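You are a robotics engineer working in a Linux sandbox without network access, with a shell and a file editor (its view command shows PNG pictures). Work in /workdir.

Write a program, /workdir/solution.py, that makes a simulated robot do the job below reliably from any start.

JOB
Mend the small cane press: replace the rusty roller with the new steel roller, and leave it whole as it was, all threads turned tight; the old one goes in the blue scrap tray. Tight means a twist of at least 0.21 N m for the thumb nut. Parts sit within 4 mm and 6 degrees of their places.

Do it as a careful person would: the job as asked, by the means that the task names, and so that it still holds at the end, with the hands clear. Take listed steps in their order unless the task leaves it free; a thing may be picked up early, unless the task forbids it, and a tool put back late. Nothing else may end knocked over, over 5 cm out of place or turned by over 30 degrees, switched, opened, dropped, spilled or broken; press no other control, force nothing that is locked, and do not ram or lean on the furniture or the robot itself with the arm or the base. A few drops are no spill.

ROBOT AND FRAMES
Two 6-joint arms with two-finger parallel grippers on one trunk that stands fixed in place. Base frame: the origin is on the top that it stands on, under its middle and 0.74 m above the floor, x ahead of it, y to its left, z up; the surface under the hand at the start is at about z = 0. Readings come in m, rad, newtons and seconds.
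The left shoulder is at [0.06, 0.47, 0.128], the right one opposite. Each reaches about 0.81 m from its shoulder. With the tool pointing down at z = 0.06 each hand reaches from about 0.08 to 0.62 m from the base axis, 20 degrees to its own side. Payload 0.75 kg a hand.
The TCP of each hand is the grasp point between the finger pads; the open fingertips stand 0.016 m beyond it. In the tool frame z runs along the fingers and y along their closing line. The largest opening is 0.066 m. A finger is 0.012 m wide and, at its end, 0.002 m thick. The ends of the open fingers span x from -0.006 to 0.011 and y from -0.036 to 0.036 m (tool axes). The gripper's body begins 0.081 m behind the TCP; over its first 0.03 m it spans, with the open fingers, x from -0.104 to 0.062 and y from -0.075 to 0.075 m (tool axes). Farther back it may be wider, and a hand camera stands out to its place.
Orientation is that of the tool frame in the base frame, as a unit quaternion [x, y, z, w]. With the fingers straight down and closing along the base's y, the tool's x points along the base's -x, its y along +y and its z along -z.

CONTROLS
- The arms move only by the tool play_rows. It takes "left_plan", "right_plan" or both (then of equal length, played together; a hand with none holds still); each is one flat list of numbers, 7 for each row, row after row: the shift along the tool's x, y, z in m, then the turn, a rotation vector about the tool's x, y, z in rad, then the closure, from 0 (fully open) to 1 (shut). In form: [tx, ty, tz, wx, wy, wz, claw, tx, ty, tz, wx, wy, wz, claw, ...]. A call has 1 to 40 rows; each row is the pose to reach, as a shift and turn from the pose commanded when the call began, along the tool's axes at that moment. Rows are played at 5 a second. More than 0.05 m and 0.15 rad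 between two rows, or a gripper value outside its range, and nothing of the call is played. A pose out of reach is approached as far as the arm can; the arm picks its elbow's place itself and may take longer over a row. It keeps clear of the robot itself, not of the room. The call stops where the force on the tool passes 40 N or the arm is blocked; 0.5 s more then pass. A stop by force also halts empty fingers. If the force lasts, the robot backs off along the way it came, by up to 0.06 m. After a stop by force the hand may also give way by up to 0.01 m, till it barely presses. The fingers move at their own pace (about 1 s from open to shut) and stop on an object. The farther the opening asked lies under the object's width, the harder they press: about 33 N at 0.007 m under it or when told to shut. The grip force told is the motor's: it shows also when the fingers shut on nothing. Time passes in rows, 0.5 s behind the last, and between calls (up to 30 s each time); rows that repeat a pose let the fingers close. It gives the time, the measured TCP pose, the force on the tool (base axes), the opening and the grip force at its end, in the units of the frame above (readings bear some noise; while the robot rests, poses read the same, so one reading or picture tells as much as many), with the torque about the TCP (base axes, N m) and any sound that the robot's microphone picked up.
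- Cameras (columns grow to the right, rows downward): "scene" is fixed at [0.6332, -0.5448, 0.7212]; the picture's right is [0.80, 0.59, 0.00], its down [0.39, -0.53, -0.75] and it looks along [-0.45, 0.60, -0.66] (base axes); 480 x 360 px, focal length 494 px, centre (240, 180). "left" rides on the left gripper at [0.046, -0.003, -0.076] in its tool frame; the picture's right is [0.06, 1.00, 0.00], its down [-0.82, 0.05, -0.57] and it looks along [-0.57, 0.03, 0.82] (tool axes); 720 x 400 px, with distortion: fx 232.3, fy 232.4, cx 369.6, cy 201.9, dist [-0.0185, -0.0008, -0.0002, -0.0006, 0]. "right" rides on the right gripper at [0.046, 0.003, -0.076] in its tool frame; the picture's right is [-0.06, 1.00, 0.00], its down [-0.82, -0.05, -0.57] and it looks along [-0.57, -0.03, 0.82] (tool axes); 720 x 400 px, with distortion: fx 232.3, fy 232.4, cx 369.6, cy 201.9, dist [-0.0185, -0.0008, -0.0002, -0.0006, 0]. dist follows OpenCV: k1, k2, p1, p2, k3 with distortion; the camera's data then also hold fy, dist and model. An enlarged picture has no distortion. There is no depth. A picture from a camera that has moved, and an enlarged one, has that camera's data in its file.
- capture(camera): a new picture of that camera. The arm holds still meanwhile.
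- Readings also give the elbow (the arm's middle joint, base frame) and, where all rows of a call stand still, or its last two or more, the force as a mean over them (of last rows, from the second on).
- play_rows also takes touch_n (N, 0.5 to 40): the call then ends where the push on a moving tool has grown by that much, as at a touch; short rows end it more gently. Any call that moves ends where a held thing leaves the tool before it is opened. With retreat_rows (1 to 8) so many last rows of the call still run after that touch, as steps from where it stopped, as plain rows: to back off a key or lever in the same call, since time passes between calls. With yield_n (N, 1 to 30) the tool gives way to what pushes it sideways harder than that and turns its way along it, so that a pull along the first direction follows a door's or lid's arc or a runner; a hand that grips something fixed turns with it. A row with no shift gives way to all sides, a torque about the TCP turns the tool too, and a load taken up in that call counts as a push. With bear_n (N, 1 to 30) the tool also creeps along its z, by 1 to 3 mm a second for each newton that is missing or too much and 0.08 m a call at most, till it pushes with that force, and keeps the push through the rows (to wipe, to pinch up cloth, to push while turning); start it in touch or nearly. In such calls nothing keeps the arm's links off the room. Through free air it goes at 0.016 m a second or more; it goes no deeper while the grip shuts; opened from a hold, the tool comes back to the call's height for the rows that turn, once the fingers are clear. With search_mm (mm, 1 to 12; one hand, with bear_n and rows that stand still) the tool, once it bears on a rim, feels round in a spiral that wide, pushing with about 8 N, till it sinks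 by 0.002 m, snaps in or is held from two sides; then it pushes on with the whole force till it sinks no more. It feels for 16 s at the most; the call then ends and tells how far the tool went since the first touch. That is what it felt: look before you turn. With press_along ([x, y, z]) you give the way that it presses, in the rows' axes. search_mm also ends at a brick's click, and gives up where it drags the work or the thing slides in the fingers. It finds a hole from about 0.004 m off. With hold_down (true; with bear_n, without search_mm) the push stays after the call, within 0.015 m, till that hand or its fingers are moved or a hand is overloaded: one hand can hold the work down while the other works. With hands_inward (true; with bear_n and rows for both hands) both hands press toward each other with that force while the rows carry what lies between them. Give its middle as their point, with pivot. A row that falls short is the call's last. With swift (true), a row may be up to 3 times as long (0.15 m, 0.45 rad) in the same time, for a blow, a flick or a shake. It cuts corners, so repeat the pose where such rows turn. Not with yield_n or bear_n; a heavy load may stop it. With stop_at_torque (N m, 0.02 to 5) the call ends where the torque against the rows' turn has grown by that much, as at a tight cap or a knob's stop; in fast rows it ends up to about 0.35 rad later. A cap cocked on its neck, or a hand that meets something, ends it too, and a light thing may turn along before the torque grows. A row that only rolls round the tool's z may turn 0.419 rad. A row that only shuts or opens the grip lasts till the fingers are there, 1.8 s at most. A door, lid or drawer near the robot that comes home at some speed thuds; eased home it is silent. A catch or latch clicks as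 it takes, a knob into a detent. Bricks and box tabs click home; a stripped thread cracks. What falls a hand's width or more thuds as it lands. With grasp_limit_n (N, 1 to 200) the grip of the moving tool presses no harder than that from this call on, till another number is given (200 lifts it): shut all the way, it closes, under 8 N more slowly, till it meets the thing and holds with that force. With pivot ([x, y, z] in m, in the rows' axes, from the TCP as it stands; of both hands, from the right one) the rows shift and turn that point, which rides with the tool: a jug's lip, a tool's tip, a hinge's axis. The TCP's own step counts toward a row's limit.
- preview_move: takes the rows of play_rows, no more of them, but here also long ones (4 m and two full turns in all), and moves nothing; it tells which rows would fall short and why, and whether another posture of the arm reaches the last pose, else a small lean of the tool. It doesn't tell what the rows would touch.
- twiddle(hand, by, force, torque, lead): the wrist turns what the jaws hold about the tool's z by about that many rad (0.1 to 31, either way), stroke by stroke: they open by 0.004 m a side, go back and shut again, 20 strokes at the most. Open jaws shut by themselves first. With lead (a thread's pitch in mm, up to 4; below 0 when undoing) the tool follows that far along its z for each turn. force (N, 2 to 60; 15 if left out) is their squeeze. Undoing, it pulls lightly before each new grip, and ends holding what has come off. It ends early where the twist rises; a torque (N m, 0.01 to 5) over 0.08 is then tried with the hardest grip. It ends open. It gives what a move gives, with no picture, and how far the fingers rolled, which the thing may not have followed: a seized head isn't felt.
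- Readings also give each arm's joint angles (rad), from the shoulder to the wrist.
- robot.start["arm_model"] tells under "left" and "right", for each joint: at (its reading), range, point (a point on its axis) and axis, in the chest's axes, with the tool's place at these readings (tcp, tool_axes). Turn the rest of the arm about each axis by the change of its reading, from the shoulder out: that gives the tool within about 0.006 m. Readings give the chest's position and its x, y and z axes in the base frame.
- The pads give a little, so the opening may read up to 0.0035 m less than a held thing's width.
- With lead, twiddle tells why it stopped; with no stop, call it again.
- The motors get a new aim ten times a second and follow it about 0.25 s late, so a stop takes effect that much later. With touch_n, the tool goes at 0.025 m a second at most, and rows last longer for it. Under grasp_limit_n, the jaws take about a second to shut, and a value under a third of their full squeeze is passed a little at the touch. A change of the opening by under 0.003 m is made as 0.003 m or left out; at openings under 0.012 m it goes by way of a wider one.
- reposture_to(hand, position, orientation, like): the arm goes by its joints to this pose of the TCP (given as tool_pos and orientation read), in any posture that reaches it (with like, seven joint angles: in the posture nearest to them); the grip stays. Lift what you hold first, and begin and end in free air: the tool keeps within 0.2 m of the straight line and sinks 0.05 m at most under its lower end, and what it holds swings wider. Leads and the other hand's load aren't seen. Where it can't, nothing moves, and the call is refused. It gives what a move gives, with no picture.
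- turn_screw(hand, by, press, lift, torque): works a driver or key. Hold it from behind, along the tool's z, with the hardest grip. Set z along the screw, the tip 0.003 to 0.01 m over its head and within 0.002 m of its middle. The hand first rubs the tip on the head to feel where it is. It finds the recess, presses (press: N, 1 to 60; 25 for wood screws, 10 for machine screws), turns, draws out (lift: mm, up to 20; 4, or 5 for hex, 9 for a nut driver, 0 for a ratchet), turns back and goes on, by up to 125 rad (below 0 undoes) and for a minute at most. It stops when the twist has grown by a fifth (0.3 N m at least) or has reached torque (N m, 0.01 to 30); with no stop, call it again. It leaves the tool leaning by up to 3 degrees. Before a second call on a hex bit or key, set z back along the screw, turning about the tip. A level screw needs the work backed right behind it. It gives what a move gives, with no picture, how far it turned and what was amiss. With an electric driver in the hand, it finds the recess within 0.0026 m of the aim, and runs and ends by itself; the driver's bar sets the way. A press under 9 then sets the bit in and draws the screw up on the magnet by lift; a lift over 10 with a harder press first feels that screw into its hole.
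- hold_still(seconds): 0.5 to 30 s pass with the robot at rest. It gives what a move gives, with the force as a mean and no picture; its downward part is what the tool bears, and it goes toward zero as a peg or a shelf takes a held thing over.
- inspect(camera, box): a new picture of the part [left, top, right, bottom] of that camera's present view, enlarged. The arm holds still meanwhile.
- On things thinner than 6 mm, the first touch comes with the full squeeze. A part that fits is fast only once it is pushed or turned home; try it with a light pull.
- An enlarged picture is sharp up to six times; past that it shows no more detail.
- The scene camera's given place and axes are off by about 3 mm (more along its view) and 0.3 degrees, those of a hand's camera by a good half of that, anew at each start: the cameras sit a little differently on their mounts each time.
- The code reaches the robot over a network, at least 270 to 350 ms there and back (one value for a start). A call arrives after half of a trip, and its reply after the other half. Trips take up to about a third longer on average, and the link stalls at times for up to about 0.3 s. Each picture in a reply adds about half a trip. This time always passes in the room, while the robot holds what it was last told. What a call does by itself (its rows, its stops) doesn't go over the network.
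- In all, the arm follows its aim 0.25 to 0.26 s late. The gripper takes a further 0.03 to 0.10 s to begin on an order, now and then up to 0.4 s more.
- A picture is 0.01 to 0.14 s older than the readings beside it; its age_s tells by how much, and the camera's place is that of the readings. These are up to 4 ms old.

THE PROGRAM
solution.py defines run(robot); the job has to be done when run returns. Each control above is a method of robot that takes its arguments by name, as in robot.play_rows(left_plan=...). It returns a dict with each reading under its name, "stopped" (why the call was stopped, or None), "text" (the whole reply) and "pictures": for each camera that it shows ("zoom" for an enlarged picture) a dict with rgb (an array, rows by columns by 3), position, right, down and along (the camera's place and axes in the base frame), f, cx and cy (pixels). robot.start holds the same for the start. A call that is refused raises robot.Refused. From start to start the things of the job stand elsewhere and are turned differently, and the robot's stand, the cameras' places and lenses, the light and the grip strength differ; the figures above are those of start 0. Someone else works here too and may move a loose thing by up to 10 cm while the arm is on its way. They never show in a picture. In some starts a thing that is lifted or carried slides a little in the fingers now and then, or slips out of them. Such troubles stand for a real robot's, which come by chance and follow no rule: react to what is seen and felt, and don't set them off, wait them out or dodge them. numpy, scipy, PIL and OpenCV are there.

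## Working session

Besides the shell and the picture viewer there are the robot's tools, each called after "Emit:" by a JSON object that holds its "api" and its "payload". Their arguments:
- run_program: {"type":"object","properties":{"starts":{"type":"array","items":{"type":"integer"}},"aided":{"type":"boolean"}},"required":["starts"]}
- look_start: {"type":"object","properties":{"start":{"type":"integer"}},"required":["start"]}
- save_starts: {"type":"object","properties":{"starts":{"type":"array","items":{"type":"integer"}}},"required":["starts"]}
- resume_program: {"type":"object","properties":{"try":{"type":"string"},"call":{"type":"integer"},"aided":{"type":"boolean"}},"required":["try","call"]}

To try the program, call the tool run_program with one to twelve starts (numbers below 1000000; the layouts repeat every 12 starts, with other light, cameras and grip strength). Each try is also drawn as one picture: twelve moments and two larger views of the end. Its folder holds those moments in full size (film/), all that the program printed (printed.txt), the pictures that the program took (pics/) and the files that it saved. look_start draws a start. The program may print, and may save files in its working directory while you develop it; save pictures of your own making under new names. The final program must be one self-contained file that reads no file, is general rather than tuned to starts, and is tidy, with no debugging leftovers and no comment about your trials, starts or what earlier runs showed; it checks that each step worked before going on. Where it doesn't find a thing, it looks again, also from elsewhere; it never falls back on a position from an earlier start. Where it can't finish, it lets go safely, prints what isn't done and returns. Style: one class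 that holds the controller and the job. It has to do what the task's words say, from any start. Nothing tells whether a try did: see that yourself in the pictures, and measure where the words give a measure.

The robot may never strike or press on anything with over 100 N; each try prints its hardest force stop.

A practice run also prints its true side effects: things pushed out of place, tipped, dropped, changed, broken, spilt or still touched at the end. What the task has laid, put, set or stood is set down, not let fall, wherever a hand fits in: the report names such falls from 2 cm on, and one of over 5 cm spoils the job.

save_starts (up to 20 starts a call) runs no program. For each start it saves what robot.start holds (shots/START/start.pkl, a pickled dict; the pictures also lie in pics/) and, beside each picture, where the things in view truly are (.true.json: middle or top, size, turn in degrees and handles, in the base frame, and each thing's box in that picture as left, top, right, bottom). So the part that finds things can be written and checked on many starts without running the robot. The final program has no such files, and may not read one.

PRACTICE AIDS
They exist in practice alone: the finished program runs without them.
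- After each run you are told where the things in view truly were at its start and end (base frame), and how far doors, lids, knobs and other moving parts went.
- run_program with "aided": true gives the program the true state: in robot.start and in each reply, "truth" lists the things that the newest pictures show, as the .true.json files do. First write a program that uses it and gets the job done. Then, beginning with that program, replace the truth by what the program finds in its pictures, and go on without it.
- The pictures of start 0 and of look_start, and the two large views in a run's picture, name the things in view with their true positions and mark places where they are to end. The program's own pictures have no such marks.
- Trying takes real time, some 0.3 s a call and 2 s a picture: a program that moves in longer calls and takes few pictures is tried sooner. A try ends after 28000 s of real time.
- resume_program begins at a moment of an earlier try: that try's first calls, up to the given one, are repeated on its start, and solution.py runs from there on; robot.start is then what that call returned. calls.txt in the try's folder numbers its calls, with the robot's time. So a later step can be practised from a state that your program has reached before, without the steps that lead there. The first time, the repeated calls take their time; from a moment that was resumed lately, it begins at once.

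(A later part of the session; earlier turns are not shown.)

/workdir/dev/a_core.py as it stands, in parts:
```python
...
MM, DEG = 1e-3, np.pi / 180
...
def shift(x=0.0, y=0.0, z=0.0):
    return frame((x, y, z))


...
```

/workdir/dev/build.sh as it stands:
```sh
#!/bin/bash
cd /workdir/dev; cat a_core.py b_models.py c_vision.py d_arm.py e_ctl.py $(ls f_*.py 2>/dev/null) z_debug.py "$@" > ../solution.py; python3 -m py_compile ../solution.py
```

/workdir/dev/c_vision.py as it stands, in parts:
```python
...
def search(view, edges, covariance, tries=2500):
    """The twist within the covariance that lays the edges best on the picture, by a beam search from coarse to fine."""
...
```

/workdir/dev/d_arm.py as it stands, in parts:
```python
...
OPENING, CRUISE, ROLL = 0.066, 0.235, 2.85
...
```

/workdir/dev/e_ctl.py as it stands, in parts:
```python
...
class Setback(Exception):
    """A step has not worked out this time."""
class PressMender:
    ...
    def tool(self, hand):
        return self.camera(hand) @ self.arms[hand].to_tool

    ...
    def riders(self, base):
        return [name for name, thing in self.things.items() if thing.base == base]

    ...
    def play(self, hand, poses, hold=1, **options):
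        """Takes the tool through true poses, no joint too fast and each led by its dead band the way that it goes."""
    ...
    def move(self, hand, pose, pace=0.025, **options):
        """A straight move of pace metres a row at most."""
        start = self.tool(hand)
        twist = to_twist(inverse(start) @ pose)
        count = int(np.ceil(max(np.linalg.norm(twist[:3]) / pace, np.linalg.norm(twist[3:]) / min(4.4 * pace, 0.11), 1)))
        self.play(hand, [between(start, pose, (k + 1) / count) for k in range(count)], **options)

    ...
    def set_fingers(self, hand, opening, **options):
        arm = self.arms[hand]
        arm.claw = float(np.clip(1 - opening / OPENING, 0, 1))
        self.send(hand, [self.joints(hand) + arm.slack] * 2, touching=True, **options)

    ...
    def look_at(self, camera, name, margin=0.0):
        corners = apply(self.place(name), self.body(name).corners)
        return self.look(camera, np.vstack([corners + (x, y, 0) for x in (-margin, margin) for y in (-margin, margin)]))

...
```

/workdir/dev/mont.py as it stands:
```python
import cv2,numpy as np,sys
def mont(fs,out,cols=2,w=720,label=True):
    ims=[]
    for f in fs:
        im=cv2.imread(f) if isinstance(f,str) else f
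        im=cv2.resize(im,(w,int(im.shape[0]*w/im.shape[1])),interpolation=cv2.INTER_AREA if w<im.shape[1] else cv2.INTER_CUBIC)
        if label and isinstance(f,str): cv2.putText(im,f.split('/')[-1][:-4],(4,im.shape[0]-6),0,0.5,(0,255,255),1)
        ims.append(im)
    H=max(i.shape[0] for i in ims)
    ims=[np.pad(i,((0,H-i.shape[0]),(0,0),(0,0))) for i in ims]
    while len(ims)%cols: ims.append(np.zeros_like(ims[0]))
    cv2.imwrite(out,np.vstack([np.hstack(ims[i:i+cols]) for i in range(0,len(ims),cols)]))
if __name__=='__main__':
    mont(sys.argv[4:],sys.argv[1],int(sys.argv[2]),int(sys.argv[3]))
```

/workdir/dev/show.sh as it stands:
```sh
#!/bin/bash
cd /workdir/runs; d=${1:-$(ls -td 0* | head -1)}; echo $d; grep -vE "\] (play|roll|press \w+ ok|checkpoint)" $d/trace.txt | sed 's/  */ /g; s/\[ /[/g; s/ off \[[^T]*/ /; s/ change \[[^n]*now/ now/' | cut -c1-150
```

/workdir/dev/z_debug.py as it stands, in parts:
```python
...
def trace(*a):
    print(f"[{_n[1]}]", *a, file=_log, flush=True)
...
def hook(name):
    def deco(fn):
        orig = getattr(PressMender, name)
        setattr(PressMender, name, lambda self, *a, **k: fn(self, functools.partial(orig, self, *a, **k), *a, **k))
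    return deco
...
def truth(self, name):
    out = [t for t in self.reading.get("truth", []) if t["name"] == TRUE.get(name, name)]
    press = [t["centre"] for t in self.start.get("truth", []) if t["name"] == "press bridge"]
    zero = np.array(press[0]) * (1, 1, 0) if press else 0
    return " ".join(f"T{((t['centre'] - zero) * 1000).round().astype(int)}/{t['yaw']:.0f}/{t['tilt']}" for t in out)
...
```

```bash
cd /workdir/dev; ./show.sh
```

```text
023_start17
[343] sight right bridge fit 0.94 least 0.94 paint 0.99 len 989 at [122.1 -2. 26. ] yaw 0.1 T[122 -2 26]/90/0
[345] sight right bridge fit 0.44 least 0.05 paint 0.74 len 1103 at [128.5 9.1 26. ] yaw 0.1 T[128 28 26]/90/0
[345] SETBACK the bridge is not where it was T[128 28 26]/90/0
[351] sight right bridge REJECTED fit 0.58 least 0.30 paint 0.11 len 391 at [-0. -2.3 169.1] yaw 0.1 T[128 28 26]/90/0
[351] sight right bridge fit 0.91 least 0.78 paint 0.98 len 762 at [128.1 27.8 25.9] yaw -0.1 T[128 28 26]/90/0
[352] sight right bridge fit 0.92 least 0.82 paint 0.98 len 855 at [128.1 27.7 26.6] yaw -0.1 T[128 28 26]/90/0
[355] sight right bridge fit 0.94 least 0.91 paint 0.99 len 983 at [128.3 27.6 25.9] yaw -0.0 T[128 28 26]/90/0
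[357] sight right bridge fit 0.88 least 0.84 paint 0.99 len 929 at [128. 28.1 25.8] yaw 0.0 T[128 28 26]/90/0
[363] held bridge fit 0.83 least 0.82 n 5 now [-0.4 -0. 0.6] tilt 0.2 at [126.4 24.5 185.8] T[127 25 186]/90/1
[369] held bridge fit 0.88 least 0.84 n 5 now [-0.3 -0. 0.7] tilt 0.3 at [1.7 0.6 192.7] T[2 1 193]/90/1
[383] ended bridge 0.3 [0.2 0.7 150.3] T[0 0 150]/90/0
[388] sight right bridge fit 0.82 least 0.78 paint 0.99 len 764 at [0. 0.3 149.9] yaw 0.2 T[0 0 150]/90/0
```

```bash
cd /workdir/runs; grep -E "held .*nut" 01[4678]_*/trace.txt | python3 -c "
import sys,re,numpy as np
n=0
for l in sys.stdin:
    m=re.search(r'(\S+)/trace.txt:\[(\d+)\] held (.*?) fit ([\d.]+).*change \[(.*?)\] \[(.*?)\] now \[(.*?)\].* at \[(.*?)\]',l)
    if not m: continue
    n+=1
    if abs(float(m.group(6).split()[1]))>3 or np.abs(np.array(m.group(5).split(),float)).max()>2.8: print(m.group(1),m.group(2),m.group(3),m.group(4),'d',*m.group(5).split(),'rot',*m.group(6).split(),'now',*m.group(7).split(),'at',*m.group(8).split())
print(n)
" | head -30; grep -h "   \*" 01[2-8]_*/trace.txt | sed 's/^[^[]*\[[0-9]*\] *\* //; s/t=[0-9]* //; s/[-0-9.]\+/N/g' | sort | uniq -c | sort -rn | cut -c1-260 | head -12; grep -n -B6 -A3 "left the\|leaves\|slip" 012_start3/trace.txt | cut -c1-200 | sed 's/  */ /g' | head -24
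```

```text
014_start1 115 front nut 0.72 d -2.1 -0.1 3. rot -0.2 2.3 -7.3 now -2.1 -0.1 3. at 23. -59.1 193.6
014_start11 116 front nut 0.75 d -1.1 -0. 3.7 rot 0. 2.3 -12.6 now -1.1 -0. 3.7 at 23.7 -59. 200.6
014_start7 53 back nut 0.64 d -0.3 -0.2 -0.5 rot -1.1 4.4 -11.9 now -0.3 -0.2 -0.5 at -23.9 58.1 194.5
016_start11 56 back nut 0.66 d -0.7 -0. -0.2 rot -0.1 3.1 -1.5 now -0.7 -0. -0.2 at -25.1 59. 198.2
016_start3 121 front nut 0.72 d 0.7 -0.1 2.4 rot -0.7 3.1 -11.5 now 0.7 -0.1 2.4 at 24.5 -58.9 197.6
016_start3 386 front nut 0.69 d -0.5 0.2 0.2 rot 0.2 3.1 6.7 now -1.4 0.1 0.6 at 24.4 -57.9 186.8
016_start6 56 back nut 0.68 d 0.7 -0.1 0.5 rot -0.4 3.6 2.8 now 0.7 -0.1 0.5 at -23.8 55.9 196.2
016_start6 128 front nut 0.70 d 1. -0. -2.3 rot -0.3 3.5 -11.6 now 1. -0. -2.3 at 23.3 -59. 194.3
237
    348 play_rows ['stops so far: N, the hardest at N N'] 
     15 play_rows ['stopped in row N (right hand): the torque grew by the amount asked; the commanded pose is now the measured one']
     15 play_rows ['stopped in row N (left hand): the torque grew by the amount asked; the commanded pose is now the measured one']
      8 play_rows ['stopped in row N (right hand): the torque grew by the amount asked; the commanded pose is now the measured one'] stopped in row N (right hand): the torque grew by the amount asked; the commanded pose is now the measured one
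      6 play_rows ['stopped in row N (left hand): the torque grew by the amount asked; the commanded pose is now the measured one'] stopped in row N (left hand): the torque grew by the amount asked; the commanded pose is now the measured one
      2 play_rows ['stops so far: N, the hardest at N N', 'stopped in row N (right hand): the force on the tool passed its limit at N N (the readings are from after the stop); the commanded pose is now the measured one'] stopped in row N (right hand): the forc
      1 play_rows ['stops so far: N, the hardest at N N', 'stopped in row N (left hand): the force on the tool passed its limit at N N (the readings are from after the stop); the commanded pose is now the measured one'] stopped in row N (left hand): the force 
      1 play_rows ['stopped in row N (right hand): the held thing left the tool; the commanded pose is now the measured one'] stopped in row N (right hand): the held thing left the tool; the commanded pose is now the measured one
172-[171] press right fit 0.76 len 2136 surprise at tool [0.4 0.1 0.4] [-0. -0.2 0. ]
173-[172] play right 2 to [ -0. 3. 200.] miss [ 0.8 1.4 -0.3] [-0.1 0.6 -0.3] q [ 3. 4. -7. -2. 14. -2.] F [-2.6, -11.6, -4.3] gap 63.3
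174-[173] play right 2 to [ -0. 3. 169.] miss [-0.8 -0.7 -1.3] [ 0. -0.3 -0.1] q [-1. -0. -4. 0. -0. -2.] F [0.2, 2.5, 4.5] gap 63.3
175-[174] press right fit 0.65 len 2097 surprise at tool [0. 0.3 0.4] [ 0.1 -0. -0. ]
176-[175] play right 1 to [ -0. 3. 160.] miss [ 0.4 -0.9 -0.3] [ 0.1 -0.3 -0. ] q [-2. -4. 5. 0. -5. -3.] F [-0.1, 1.0, 4.5] gap 63.3
177-[176] play right 7 to [ -0. 3. 124.] miss [-0.8 -0.7 -2.3] [-0. -0. 0.2] q [ -1. 1. -10. 0. 8. 3.] F [0.9, 1.8, 4.4] gap 63.3
178:[178] * play_rows t=375 ['stopped in row 6 (right hand): the held thing left the tool; the commanded pose is now the measured one'] stopped in row 6 (right hand): the held thing left the tool; 
179-[178] play right 5 to [ 0.4 3.5 155. ] miss [1.3 0.8 2. ] [-0.2 -0. -0.1] q [-0. -3. 12. 3. -8. -2.] F [-1.8, -3.5, -2.2] gap 0.0
```

```bash
cd /workdir/dev && cat > x_slip.py <<'E'


_dropped = set()
_rng = np.random.default_rng()
@hook("move")
def _(m, go, hand, pose, *a, **k):
    held = m.riders(hand)
    if held and len(m.steps) not in _dropped and 0.025 < (pose - m.tool(hand))[2, 3] < 0.04:
        _dropped.add(len(m.steps)); t = m.things[held[0]]
        if not (t.kind == "nut" and len(m.steps) > 5):
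            h = _rng.uniform(0.012, 0.035)
            m.play(hand, [shift(z=h * s) @ m.tool(hand) for s in (.25, .5, .75, 1)])
            m.set_fingers(hand, min(t.width + 0.008, OPENING))
            m.move(hand, shift(z=0.03) @ m.tool(hand)) if False else m.play(hand, [shift(z=0.015 * s) @ m.tool(hand) for s in (1, 2, 3)])
            m.set_fingers(hand, 0); m.look_at("scene", held[0], 0.05)
            trace("DROPPED", held[0], "from %.0f" % (h / MM), truth(m, held[0]))
            raise Setback("test drop")
    return go()
E
./build.sh x_slip.py && echo built; touch KEEP
```

```text
built
```

Emit:
{"api": "run_program", "payload": {"starts": [25,26,28,29,33,35], "aided": true}}

```text
start 25: the program ran to its end; ended at 3248 s after 1290 calls; force stops 0; side effects: none; picture: runs/024_start25/film.png
truly, at the start (base frame, m): new steel roller middle [0.227, -0.327, 0.036], turned 62.0 degrees; dark top roller middle [0.17, -0.046, 0.116], turned 90.0 degrees; press bridge middle [0.17, -0.05, 0.15], turned 90.0 degrees; thumb nut middle [0.194, -0.108, 0.162], turned 90.0 degrees; thumb nut middle [0.146, 0.008, 0.162], turned 90.0 degrees; rusty roller middle [0.17, -0.046, 0.066], turned 90.0 degrees; blue scrap tray inside top [0.15, 0.248, 0.004], turned 114.0 degrees; roller rest middle [0.155, -0.295, 0.021], turned 62.0 degrees; blue scrap tray middle [0.15, 0.248, 0.018], turned 114.0 degrees
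truly, at the end (base frame, m): new steel roller middle [0.17, -0.046, 0.066], turned 90.0 degrees; dark top roller middle [0.17, -0.045, 0.116], turned 90.0 degrees; press bridge middle [0.171, -0.05, 0.15], turned 90.0 degrees; thumb nut middle [0.284, -0.185, 0.014], turned 42.0 degrees; thumb nut middle [0.275, 0.076, 0.012], turned 61.0 degrees; rusty roller middle [0.139, 0.242, 0.027], turned 115.0 degrees; blue scrap tray inside top [0.15, 0.248, 0.004], turned 114.0 degrees; roller rest middle [0.153, -0.295, 0.021], turned 62.0 degrees; blue scrap tray middle [0.15, 0.248, 0.018], turned 114.0 degrees
Gave up because the front nut is not found. Not done: front nut to the press, back nut to the press

start 26: the program ran to its end; ended at 2968 s after 1214 calls; force stops 0; side effects: none; picture: runs/024_start26/film.png
truly, at the start (base frame, m): new steel roller middle [0.112, -0.22, 0.036], turned 96.0 degrees; dark top roller middle [0.17, 0.003, 0.116], turned 90.0 degrees; press bridge middle [0.17, 0.0, 0.15], turned 90.0 degrees; thumb nut middle [0.194, -0.058, 0.162], turned 90.0 degrees; thumb nut middle [0.146, 0.058, 0.162], turned 90.0 degrees; rusty roller middle [0.17, 0.003, 0.066], turned 90.0 degrees; blue scrap tray inside top [0.22, 0.292, 0.004], turned 83.0 degrees; blue scrap tray middle [0.22, 0.292, 0.018], turned 83.0 degrees; roller rest middle [0.035, -0.234, 0.021], turned 96.0 degrees
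truly, at the end (base frame, m): new steel roller middle [0.17, 0.004, 0.066], turned 90.0 degrees; dark top roller middle [0.17, 0.003, 0.116], turned 90.0 degrees; press bridge middle [0.17, -0.001, 0.15], turned 90.0 degrees; thumb nut middle [0.193, -0.157, 0.014], turned -5.0 degrees; thumb nut middle [0.274, 0.13, 0.012], turned 60.0 degrees; rusty roller middle [0.219, 0.293, 0.027], turned 83.0 degrees; blue scrap tray inside top [0.22, 0.292, 0.004], turned 83.0 degrees; blue scrap tray middle [0.22, 0.292, 0.018], turned 83.0 degrees
Gave up because the front nut is not found. Not done: front nut to the press, back nut to the press

start 28: the program ran to its end; ended at 3504 s after 1382 calls; force stops 0; side effects: none; picture: runs/024_start28/film.png
truly, at the start (base frame, m): new steel roller middle [0.225, -0.237, 0.036], turned 86.0 degrees; dark top roller middle [0.17, -0.047, 0.116], turned 90.0 degrees; press bridge middle [0.17, -0.05, 0.15], turned 90.0 degrees; thumb nut middle [0.194, -0.108, 0.162], turned 90.0 degrees; thumb nut middle [0.146, 0.008, 0.162], turned 90.0 degrees; rusty roller middle [0.17, -0.047, 0.066], turned 90.0 degrees; blue scrap tray inside top [0.223, 0.211, 0.004], turned 92.0 degrees; roller rest middle [0.146, -0.237, 0.021], turned 86.0 degrees; blue scrap tray middle [0.223, 0.211, 0.018], turned 92.0 degrees
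truly, at the end (base frame, m): new steel roller middle [0.17, -0.045, 0.066], turned 90.0 degrees; dark top roller middle [0.17, -0.047, 0.116], turned 90.0 degrees; press bridge middle [0.17, -0.05, 0.15], turned 90.0 degrees; thumb nut middle [0.194, -0.108, 0.162], turned 25.0 degrees; thumb nut middle [0.08, 0.081, 0.014], turned -75.0 degrees; rusty roller middle [0.221, 0.211, 0.027], turned 92.0 degrees; blue scrap tray inside top [0.223, 0.211, 0.004], turned 92.0 degrees; roller rest middle [0.146, -0.24, 0.021], turned 86.0 degrees; blue scrap tray middle [0.223, 0.211, 0.018], turned 92.0 degrees
Gave up because the back nut is not found. Not done: back nut to the press

start 29: the program ran to its end; ended at 3122 s after 1300 calls; force stops 0; side effects: none; picture: runs/024_start29/film.png
truly, at the start (base frame, m): new steel roller middle [0.144, -0.251, 0.036], turned 93.0 degrees; dark top roller middle [0.17, -0.047, 0.116], turned 90.0 degrees; press bridge middle [0.17, -0.05, 0.15], turned 90.0 degrees; thumb nut middle [0.194, -0.108, 0.162], turned 90.0 degrees; thumb nut middle [0.146, 0.008, 0.162], turned 90.0 degrees; rusty roller middle [0.17, -0.047, 0.066], turned 90.0 degrees; blue scrap tray inside top [0.229, 0.263, 0.004], turned 105.0 degrees; blue scrap tray middle [0.229, 0.263, 0.018], turned 105.0 degrees; roller rest middle [0.067, -0.261, 0.021], turned 93.0 degrees
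truly, at the end (base frame, m): new steel roller middle [0.17, -0.046, 0.066], turned 90.0 degrees; dark top roller middle [0.17, -0.047, 0.116], turned 90.0 degrees; press bridge middle [0.171, -0.05, 0.15], turned 90.0 degrees; thumb nut middle [0.31, -0.259, 0.014], turned 33.0 degrees; thumb nut middle [0.271, 0.076, 0.012], turned 91.0 degrees; rusty roller middle [0.226, 0.262, 0.027], turned 105.0 degrees; blue scrap tray inside top [0.229, 0.263, 0.004], turned 105.0 degrees; blue scrap tray middle [0.229, 0.263, 0.018], turned 105.0 degrees; roller rest middle [0.067, -0.266, 0.021], turned 93.0 degrees
Gave up because the front nut is not found. Not done: front nut to the press, back nut to the press

start 33: the program ran to its end; ended at 3131 s after 1252 calls; force stops 0; side effects: none; picture: runs/024_start33/film.png
truly, at the start (base frame, m): new steel roller middle [0.222, -0.238, 0.036], turned 83.0 degrees; dark top roller middle [0.22, -0.047, 0.116], turned 90.0 degrees; press bridge middle [0.22, -0.05, 0.15], turned 90.0 degrees; thumb nut middle [0.244, -0.108, 0.162], turned 90.0 degrees; thumb nut middle [0.196, 0.008, 0.162], turned 90.0 degrees; rusty roller middle [0.22, -0.047, 0.066], turned 90.0 degrees; blue scrap tray inside top [0.122, 0.238, 0.004], turned 89.0 degrees; roller rest middle [0.144, -0.234, 0.021], turned 83.0 degrees; blue scrap tray middle [0.122, 0.238, 0.018], turned 89.0 degrees
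truly, at the end (base frame, m): new steel roller middle [0.22, -0.046, 0.066], turned 90.0 degrees; dark top roller middle [0.22, -0.047, 0.116], turned 90.0 degrees; press bridge middle [0.22, -0.05, 0.15], turned 90.0 degrees; thumb nut middle [0.298, -0.175, 0.016], turned 77.0 degrees; thumb nut middle [0.325, 0.073, 0.012], turned 60.0 degrees; rusty roller middle [0.122, 0.234, 0.027], turned 89.0 degrees; blue scrap tray inside top [0.122, 0.238, 0.004], turned 89.0 degrees; blue scrap tray middle [0.122, 0.238, 0.018], turned 89.0 degrees; roller rest middle [0.143, -0.237, 0.021], turned 83.0 degrees
Gave up because the front nut is not found. Not done: front nut to the press, back nut to the press

start 35: the program ran to its end; ended at 3205 s after 1341 calls; force stops 0; side effects: none; picture: runs/024_start35/film.png
truly, at the start (base frame, m): new steel roller middle [0.3, -0.291, 0.036], turned 77.0 degrees; dark top roller middle [0.22, 0.004, 0.116], turned 90.0 degrees; press bridge middle [0.22, 0.0, 0.15], turned 90.0 degrees; thumb nut middle [0.244, -0.058, 0.162], turned 90.0 degrees; thumb nut middle [0.196, 0.058, 0.162], turned 90.0 degrees; rusty roller middle [0.22, 0.004, 0.066], turned 90.0 degrees; blue scrap tray inside top [0.257, 0.271, 0.004], turned 86.0 degrees; blue scrap tray middle [0.257, 0.271, 0.018], turned 86.0 degrees; roller rest middle [0.223, -0.278, 0.021], turned 77.0 degrees
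truly, at the end (base frame, m): new steel roller middle [0.22, 0.003, 0.066], turned 90.0 degrees; dark top roller middle [0.22, 0.003, 0.116], turned 90.0 degrees; press bridge middle [0.22, -0.001, 0.15], turned 90.0 degrees; thumb nut middle [0.331, -0.118, 0.014], turned -7.0 degrees; thumb nut middle [0.329, 0.114, 0.012], turned 60.0 degrees; rusty roller middle [0.245, 0.271, 0.026], turned 85.0 degrees; blue scrap tray inside top [0.257, 0.271, 0.004], turned 86.0 degrees; roller rest middle [0.22, -0.28, 0.021], turned 77.0 degrees; blue scrap tray middle [0.257, 0.271, 0.018], turned 86.0 degrees
Gave up because the front nut is not found. Not done: front nut to the press, back nut to the press
```

```bash
cd /workdir/runs; for d in 024_*; do echo "== $d"; grep -E "SETBACK|DROPPED|ended new" $d/trace.txt | grep -v "test drop" | sed 's/  */ /g; s/\[ /[/g' | cut -c1-130 | head -16; done
```

```text
== 024_start25
[160] DROPPED bridge from 17 T[1 -1 150]/90/0
[217] DROPPED top roller from 32 T[0 3 116]/90/8
[278] DROPPED rusty roller from 25 T[0 4 66]/90/6
[320] SETBACK the rusty roller has moved T[-31 292 27]/115/35
[340] DROPPED new roller from 26 T[54 -276 36]/62/96
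[396] ended new roller 1.6 [0.2 0.4 67.6] T[0 4 66]/90/97
[417] DROPPED top roller from 30 T[-14 -238 38]/62/76
[482] DROPPED bridge from 16 T[114 2 26]/90/0
[540] DROPPED front nut from 23 T[114 -135 14]/42/48 T[105 126 12]/61/0
[579] SETBACK the front nut is not found T[114 -135 14]/42/48 T[105 126 12]/61/0
[620] SETBACK the front nut is not found T[114 -135 14]/42/48 T[105 126 12]/61/0
[660] SETBACK the front nut is not found T[114 -135 14]/42/48 T[105 126 12]/61/0
[698] SETBACK the front nut is not found T[114 -135 14]/42/48 T[105 126 12]/61/0
[738] SETBACK the front nut is not found T[114 -135 14]/42/48 T[105 126 12]/61/0
[778] SETBACK the front nut is not found T[114 -135 14]/42/48 T[105 126 12]/61/0
[817] SETBACK the front nut is not found T[114 -135 14]/42/48 T[105 126 12]/61/0
== 024_start26
[161] DROPPED bridge from 22 T[0 0 150]/90/0
[213] DROPPED top roller from 33 T[0 3 116]/90/0
[272] DROPPED rusty roller from 25 T[0 5 66]/90/0
[332] DROPPED new roller from 22 T[-56 -221 36]/96/0
[387] ended new roller 1.7 [-0. -0.3 67.7] T[0 5 66]/90/0
[408] DROPPED top roller from 19 T[-134 -229 38]/96/30
[478] DROPPED bridge from 25 T[113 6 26]/89/0
[531] SETBACK the front nut is not where it was T[29 -141 12]/27/0 T[104 130 12]/60/0
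[551] DROPPED front nut from 30 T[23 -157 14]/-5/48 T[104 130 12]/60/0
[587] SETBACK the front nut is not found T[23 -157 14]/-5/48 T[104 130 12]/60/0
[624] SETBACK the front nut is not found T[23 -157 14]/-5/48 T[104 130 12]/60/0
[661] SETBACK the front nut is not found T[23 -157 14]/-5/48 T[104 130 12]/60/0
[697] SETBACK the front nut is not found T[23 -157 14]/-5/48 T[104 130 12]/60/0
[735] SETBACK the front nut is not found T[23 -157 14]/-5/48 T[104 130 12]/60/0
[772] SETBACK the front nut is not found T[23 -157 14]/-5/48 T[104 130 12]/60/0
[808] SETBACK the front nut is not found T[23 -157 14]/-5/48 T[104 130 12]/60/0
== 024_start28
[166] DROPPED bridge from 16 T[0 -1 150]/90/0
[217] DROPPED top roller from 12 T[0 2 116]/90/0
[279] DROPPED rusty roller from 17 T[0 5 66]/90/4
[347] DROPPED new roller from 14 T[53 -188 36]/86/1
[357] SETBACK the new roller is not where it was T[53 -188 36]/86/1
[410] ended new roller 2.0 [-0.1 0.6 68. ] T[0 5 66]/90/0
[431] DROPPED top roller from 17 T[-22 -184 38]/86/97
[494] DROPPED bridge from 27 T[114 7 26]/89/0
[555] DROPPED front nut from 32 T[123 -125 12]/0/0 T[-92 153 12]/0/0
[642] DROPPED back nut from 26 T[24 -58 162]/25/0 T[-90 131 14]/-75/48
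[680] SETBACK the back nut is not found T[24 -58 162]/25/0 T[-90 131 14]/-75/48
[719] SETBACK the back nut is not found T[24 -58 162]/25/0 T[-90 131 14]/-75/48
[757] SETBACK the back nut is not found T[24 -58 162]/25/0 T[-90 131 14]/-75/48
[795] SETBACK the back nut is not found T[24 -58 162]/25/0 T[-90 131 14]/-75/48
[835] SETBACK the back nut is not found T[24 -58 162]/25/0 T[-90 131 14]/-75/48
[874] SETBACK the back nut is not found T[24 -58 162]/25/0 T[-90 131 14]/-75/48
== 024_start29
[154] DROPPED bridge from 20 T[0 0 150]/90/0
[205] DROPPED top roller from 26 T[0 2 116]/90/1
[265] DROPPED rusty roller from 29 T[0 5 66]/90/0
[286] SETBACK the left hand stopped in row 1 (left hand): the held thing left the tool; the commanded pose is now the measured one
[348] DROPPED new roller from 12 T[-27 -203 36]/93/1
[404] ended new roller 0.7 [0.1 0.7 66.7] T[0 5 66]/90/1
[424] DROPPED top roller from 18 T[-103 -209 38]/93/0
[490] DROPPED bridge from 24 T[121 1 26]/90/0
[540] SETBACK the front nut is not where it was T[134 -188 12]/32/0 T[101 126 12]/91/0
[560] DROPPED front nut from 30 T[140 -209 14]/33/48 T[101 126 12]/91/0
[600] SETBACK the front nut is not found T[140 -209 14]/33/48 T[101 126 12]/91/0
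[640] SETBACK the front nut is not found T[140 -209 14]/33/48 T[101 126 12]/91/0
[682] SETBACK the front nut is not found T[140 -209 14]/33/48 T[101 126 12]/91/0
[723] SETBACK the front nut is not found T[140 -209 14]/33/48 T[101 126 12]/91/0
[764] SETBACK the front nut is not found T[140 -209 14]/33/48 T[101 126 12]/91/0
[805] SETBACK the front nut is not found T[140 -209 14]/33/48 T[101 126 12]/91/0
== 024_start33
[167] DROPPED bridge from 19 T[0 0 150]/90/0
[218] DROPPED top roller from 13 T[0 2 116]/90/2
[275] DROPPED rusty roller from 22 T[0 5 66]/90/1
[337] DROPPED new roller from 25 T[4 -190 36]/83/84
[349] SETBACK the new roller is not where it was T[4 -190 36]/83/84
[406] ended new roller 1.1 [0.7 0.4 67.1] T[0 4 66]/90/85
[427] DROPPED top roller from 15 T[-76 -182 38]/83/5
[496] DROPPED bridge from 31 T[115 1 26]/90/0
[548] DROPPED front nut from 33 T[78 -125 16]/77/90 T[105 123 12]/60/0
[585] SETBACK the front nut is not found T[78 -125 16]/77/90 T[105 123 12]/60/0
[623] SETBACK the front nut is not found T[78 -125 16]/77/90 T[105 123 12]/60/0
[659] SETBACK the front nut is not found T[78 -125 16]/77/90 T[105 123 12]/60/0
[696] SETBACK the front nut is not found T[78 -125 16]/77/90 T[105 123 12]/60/0
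[733] SETBACK the front nut is not found T[78 -125 16]/77/90 T[105 123 12]/60/0
[770] SETBACK the front nut is not found T[78 -125 16]/77/90 T[105 123 12]/60/0
[808] SETBACK the front nut is not found T[78 -125 16]/77/90 T[105 123 12]/60/0
== 024_start35
[163] DROPPED bridge from 32 T[0 0 150]/90/0
[222] DROPPED top roller from 31 T[0 3 116]/90/13
[285] DROPPED rusty roller from 34 T[0 5 66]/90/8
[327] SETBACK the rusty roller has moved T[25 271 26]/85/34
[347] DROPPED new roller from 27 T[79 -292 36]/77/1
[359] SETBACK the new roller is not where it was T[79 -292 36]/77/1
[371] SETBACK the new roller is not where it was T[79 -292 36]/77/1
[383] SETBACK the new roller is not where it was T[79 -292 36]/77/1
[442] ended new roller 0.4 [0.5 -0.1 66.4] T[0 4 66]/90/1
[463] DROPPED top roller from 22 T[3 -274 38]/77/9
[532] DROPPED bridge from 28 T[123 1 26]/90/0
[603] DROPPED front nut from 30 T[111 -118 14]/-7/48 T[109 114 12]/60/0
[641] SETBACK the front nut is not found T[111 -118 14]/-7/48 T[109 114 12]/60/0
[682] SETBACK the front nut is not found T[111 -118 14]/-7/48 T[109 114 12]/60/0
[720] SETBACK the front nut is not found T[111 -118 14]/-7/48 T[109 114 12]/60/0
[759] SETBACK the front nut is not found T[111 -118 14]/-7/48 T[109 114 12]/60/0
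```

```bash
cd /workdir/runs; awk -F'[][]' '$2>=275 && $2<=304' 024_start29/trace.txt | grep -v checkpoint | sed 's/  */ /g; s/\[ /[/g; s/ miss \[[^F]*F/ F/' | cut -c1-150; echo; awk -F'[][]' '$2>=347 && $2<=398' 024_start35/trace.txt | grep -E "sight|SETB" | sed 's/  */ /g; s/\[ /[/g; s/ off \[[^T]*/ /' | cut -c1-140; ls 024_start35/s359* 024_start35/s371* 024_start28/s357* 024_start33/s349*; python3 ../dev/mont.py /tmp/a.png 2 640 024_start35/s359*newroller* 024_start35/s395*newroller* 024_start28/s357*newroller* 024_start33/s349*newroller*
```

```text
[275] press left ok fit 0.78 len 1892 change [0. 0.6 -0.2] [0. -0.1 -0.1]
[276] sight left rusty roller fit 0.85 least 0.50 paint 0.75 len 463 at [0.1 -0.1 65. ] yaw -0.1 off [0.1 0.6 -1. ] [0.1 -0. -0. ] T[0 5 66]/90/0
[277] play left 3 to [-0. -1.7 200. ] F [-4.3, 21.7, -8.6] gap 63.4 at [-1.4 -2.4 199.7]
[278] play left 5 to [-0. -1.7 117. ] F [4.4, -21.4, 1.8] gap 63.4 at [-0.4 -1.5 113.9]
[279] press left ok fit 0.66 len 2068 change [0. 0. -0.1] [0. 0.1 -0. ]
[280] sight left rusty roller fit 0.76 least 0.32 paint 0.82 len 802 at [-0.1 0.5 65.8] yaw -0.1 off [-0.1 1.2 -0.2] [0.1 0. 0. ] T[0 5 66]/90/0
[281] play left 1 to [-0. -1.7 110. ] F [3.5, -18.2, 3.7] gap 63.4 at [-0.2 -2.1 113.4]
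[282] play left 8 to [-0. -1.7 67. ] F [1.4, -3.4, 3.6] gap 63.4 at [1.6 -1.9 70.6]
[283] play left 1 to [-0. -1.7 67. ] F [-1.2, -0.7, 2.7] gap 63.4 at [0.4 -2. 66.9]
[285] play left 5 to [0.1 -1.9 96.6] F [0.2, -2.2, -13.5] gap 41.9 at [-0.5 -2. 84.5]
[286] * play_rows t=614 ['stopped in row 1 (left hand): the held thing left the tool; the commanded pose is now the measured one']
[286] play left 13 to [-0.5 -2. 210. ] F [2.2, -6.9, 2.7] gap 0.0 at [-0.2 -2.2 103.7]
[286] SETBACK the left hand stopped in row 1 (left hand): the held thing left the tool; the commanded pose is now the measured one T[0 4 66]/90/22
[289] play left 14 to [-0.3 -2.2 210. ] F [-0.8, 5.2, -6.6] gap 53.4 at [-0.5 -2.3 205.1]
[290] play left 2 to [-0.5 -2.3 235. ] F [4.1, -24.0, 9.0] gap 53.4 at [-0.1 -2.5 232.4]
[291] play left 3 to [-8.6 38.1 235. ] F [5.1, -21.6, 7.6] gap 53.4 at [-8.1 37.7 235.7]
[292] sight left rusty roller fit 0.84 least 0.74 paint 0.69 len 349 at [-0.3 0.5 67.5] yaw -0.1 T[0 4 66]/90/22
[292] sight left rusty roller REJECTED fit 0.46 least 0.39 paint 0.15 len 50 at [-64.7 -205.1 36.6] yaw 3.2 T[0 4 66]/90/22
[292] sight left rusty roller REJECTED fit 0.65 least 0.12 paint 0.00 len 155 at [63.3 -20.5 23.3] yaw 179.7 T[0 4 66]/90/22
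[293] sight left rusty roller fit 0.86 least 0.69 paint 0.73 len 458 at [-0.2 -0. 65.6] yaw -0.2 off [0.1 -0.6 -1.9] [-1. -0. -0.1] T[0 4 66]/90/22
[295] play left 2 to [0.1 38.3 235. ] F [1.6, -3.8, 6.0] gap 63.4 at [0.1 37.6 236.6]
[296] press left ok fit 0.80 len 1922 change [-0.2 0.3 0.4] [-0.1 0. 0. ]
[297] sight left rusty roller fit 0.87 least 0.74 paint 0.75 len 528 at [-0.4 0.1 66.2] yaw -0.2 off [-0.4 0.8 0.2] [-0.7 0. -0.1] T[0 4 66]/90/22
[298] play left 3 to [-0. -1.7 200. ] F [-4.0, 22.7, -9.2] gap 63.4 at [-0.1 -1.3 201. ]
[299] play left 5 to [-0. -1.7 117. ] F [2.5, -8.1, 4.0] gap 63.4 at [-0.7 -2.3 112.5]
[300] press left ok fit 0.68 len 2048 change [0.2 0.2 -0.1] [-0.1 -0. 0. ]
[301] sight left rusty roller fit 0.75 least 0.37 paint 0.80 len 804 at [-0.2 -0.5 66. ] yaw -0.1 off [-0.2 0.2 0. ] [0.3 -0. -0. ] T[0 4 66]/90/22
[302] play left 8 to [-0. -1.7 67. ] F [0.4, -3.4, 4.2] gap 63.4 at [-0.4 -2.4 73.2]
[303] play left 1 to [-0. -1.7 67. ] F [1.8, -5.0, 5.2] gap 63.4 at [1.4 -1.2 65.5]
[304] play left 1 to [-0. -1.7 67. ] F [-1.4, 12.7, -2.0] gap 63.4 at [0.4 -1.1 66.6]

[347] SETBACK test drop T[79 -292 36]/77/1
[353] sight right new roller none T[79 -292 36]/77/1
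[353] sight right new roller fit 0.65 least 0.64 paint 0.55 len 379 at [78. -294.4 37.5] yaw -13.5 T[79 -292 36]/77/1
[353] sight right new roller fit 0.86 least 0.66 paint 0.55 len 314 at [81.1 -288.2 22.8] yaw -13.3 T[79 -292 36]/77/1
[354] sight right new roller fit 0.79 least 0.43 paint 0.56 len 536 at [81.7 -287.2 19.2] yaw -13.2 T[79 -292 36]/77/1
[357] sight right new roller fit 0.82 least 0.46 paint 0.63 len 501 at [78.8 -286.7 21.1] yaw -13.4 T[79 -292 36]/77/1
[359] sight right new roller fit 0.65 least 0.13 paint 0.50 len 765 at [79. -284.2 26.4] yaw -13.6 T[79 -292 36]/77/1
[359] SETBACK the new roller is not where it was T[79 -292 36]/77/1
[365] sight right new roller none T[79 -292 36]/77/1
[365] sight right new roller fit 0.74 least 0.70 paint 0.57 len 388 at [77.8 -294.8 37.5] yaw -13.5 T[79 -292 36]/77/1
[365] sight right new roller fit 0.88 least 0.65 paint 0.59 len 324 at [80.9 -288.6 22.5] yaw -13.2 T[79 -292 36]/77/1
[366] sight right new roller fit 0.80 least 0.42 paint 0.58 len 548 at [81.6 -287.7 19.2] yaw -13.2 T[79 -292 36]/77/1
[369] sight right new roller fit 0.80 least 0.42 paint 0.59 len 493 at [78.8 -286.6 21.3] yaw -13.4 T[79 -292 36]/77/1
[371] sight right new roller fit 0.66 least 0.20 paint 0.51 len 795 at [78.5 -285. 26. ] yaw -13.6 T[79 -292 36]/77/1
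[371] SETBACK the new roller is not where it was T[79 -292 36]/77/1
[377] sight right new roller none T[79 -292 36]/77/1
[377] sight right new roller fit 0.74 least 0.72 paint 0.56 len 387 at [77.9 -294.5 37.6] yaw -13.5 T[79 -292 36]/77/1
[377] sight right new roller fit 0.86 least 0.67 paint 0.57 len 324 at [80.9 -288.3 22.6] yaw -13.2 T[79 -292 36]/77/1
[378] sight right new roller fit 0.83 least 0.53 paint 0.60 len 523 at [81.6 -287.4 19. ] yaw -13.2 T[79 -292 36]/77/1
[381] sight right new roller fit 0.81 least 0.39 paint 0.62 len 485 at [78.6 -286.1 21.1] yaw -13.4 T[79 -292 36]/77/1
[383] sight right new roller fit 0.67 least 0.11 paint 0.49 len 775 at [79. -283.9 26.2] yaw -13.6 T[79 -292 36]/77/1
[383] SETBACK the new roller is not where it was T[79 -292 36]/77/1
[389] sight right new roller none T[79 -292 36]/77/1
[389] sight right new roller fit 0.76 least 0.75 paint 0.56 len 372 at [77.8 -294.6 37.5] yaw -13.5 T[79 -292 36]/77/1
[389] sight right new roller fit 0.84 least 0.55 paint 0.57 len 325 at [80.9 -288.4 22.6] yaw -13.1 T[79 -292 36]/77/1
[390] sight right new roller fit 0.85 least 0.64 paint 0.56 len 647 at [77.6 -294.9 38.6] yaw -13.5 T[79 -292 36]/77/1
[393] sight right rest fit 0.69 least 0.59 paint 0.82 len 2793 at [5. -276.4 2. ] yaw -13.0 T[3 -278 21]/77/0
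[394] sight right new roller fit 0.69 least 0.59 paint 0.53 len 607 at [78.2 -294.9 39.2] yaw -13.3 T[79 -292 36]/77/1
[396] sight right rest fit 0.73 least 0.72 paint 0.84 len 1906 at [5. -276.5 2. ] yaw -13.4 T[3 -278 21]/77/0
[397] sight right new roller fit 0.85 least 0.69 paint 0.49 len 784 at [78.2 -295.7 38.6] yaw -13.5 T[79 -292 36]/77/1
024_start28/s357_086_newroller_70.jpg
024_start33/s349_086_newroller_57.jpg
024_start35/s359_086_newroller_64.jpg
024_start35/s371_092_newroller_66.jpg[ WARN:0@0.027] global loadsave.cpp:275 findDecoder imread_('024_start35/s395*newroller*'): can't open/read file: check file path/integrity
Traceback (most recent call last):
  File "/workdir/runs/../dev/mont.py", line 14, in <module>
    mont(sys.argv[4:],sys.argv[1],int(sys.argv[2]),int(sys.argv[3]))
    ~~~~^^^^^^^^^^^^^^^^^^^^^^^^^^^^^^^^^^^^^^^^^^^^^^^^^^^^^^^^^^^^
  File "/workdir/runs/../dev/mont.py", line 6, in mont
    im=cv2.resize(im,(w,int(im.shape[0]*w/im.shape[1])),interpolation=cv2.INTER_AREA if w<im.shape[1] else cv2.INTER_CUBIC)
                            ^^^^^^^^
AttributeError: 'NoneType' object has no attribute 'shape'
```

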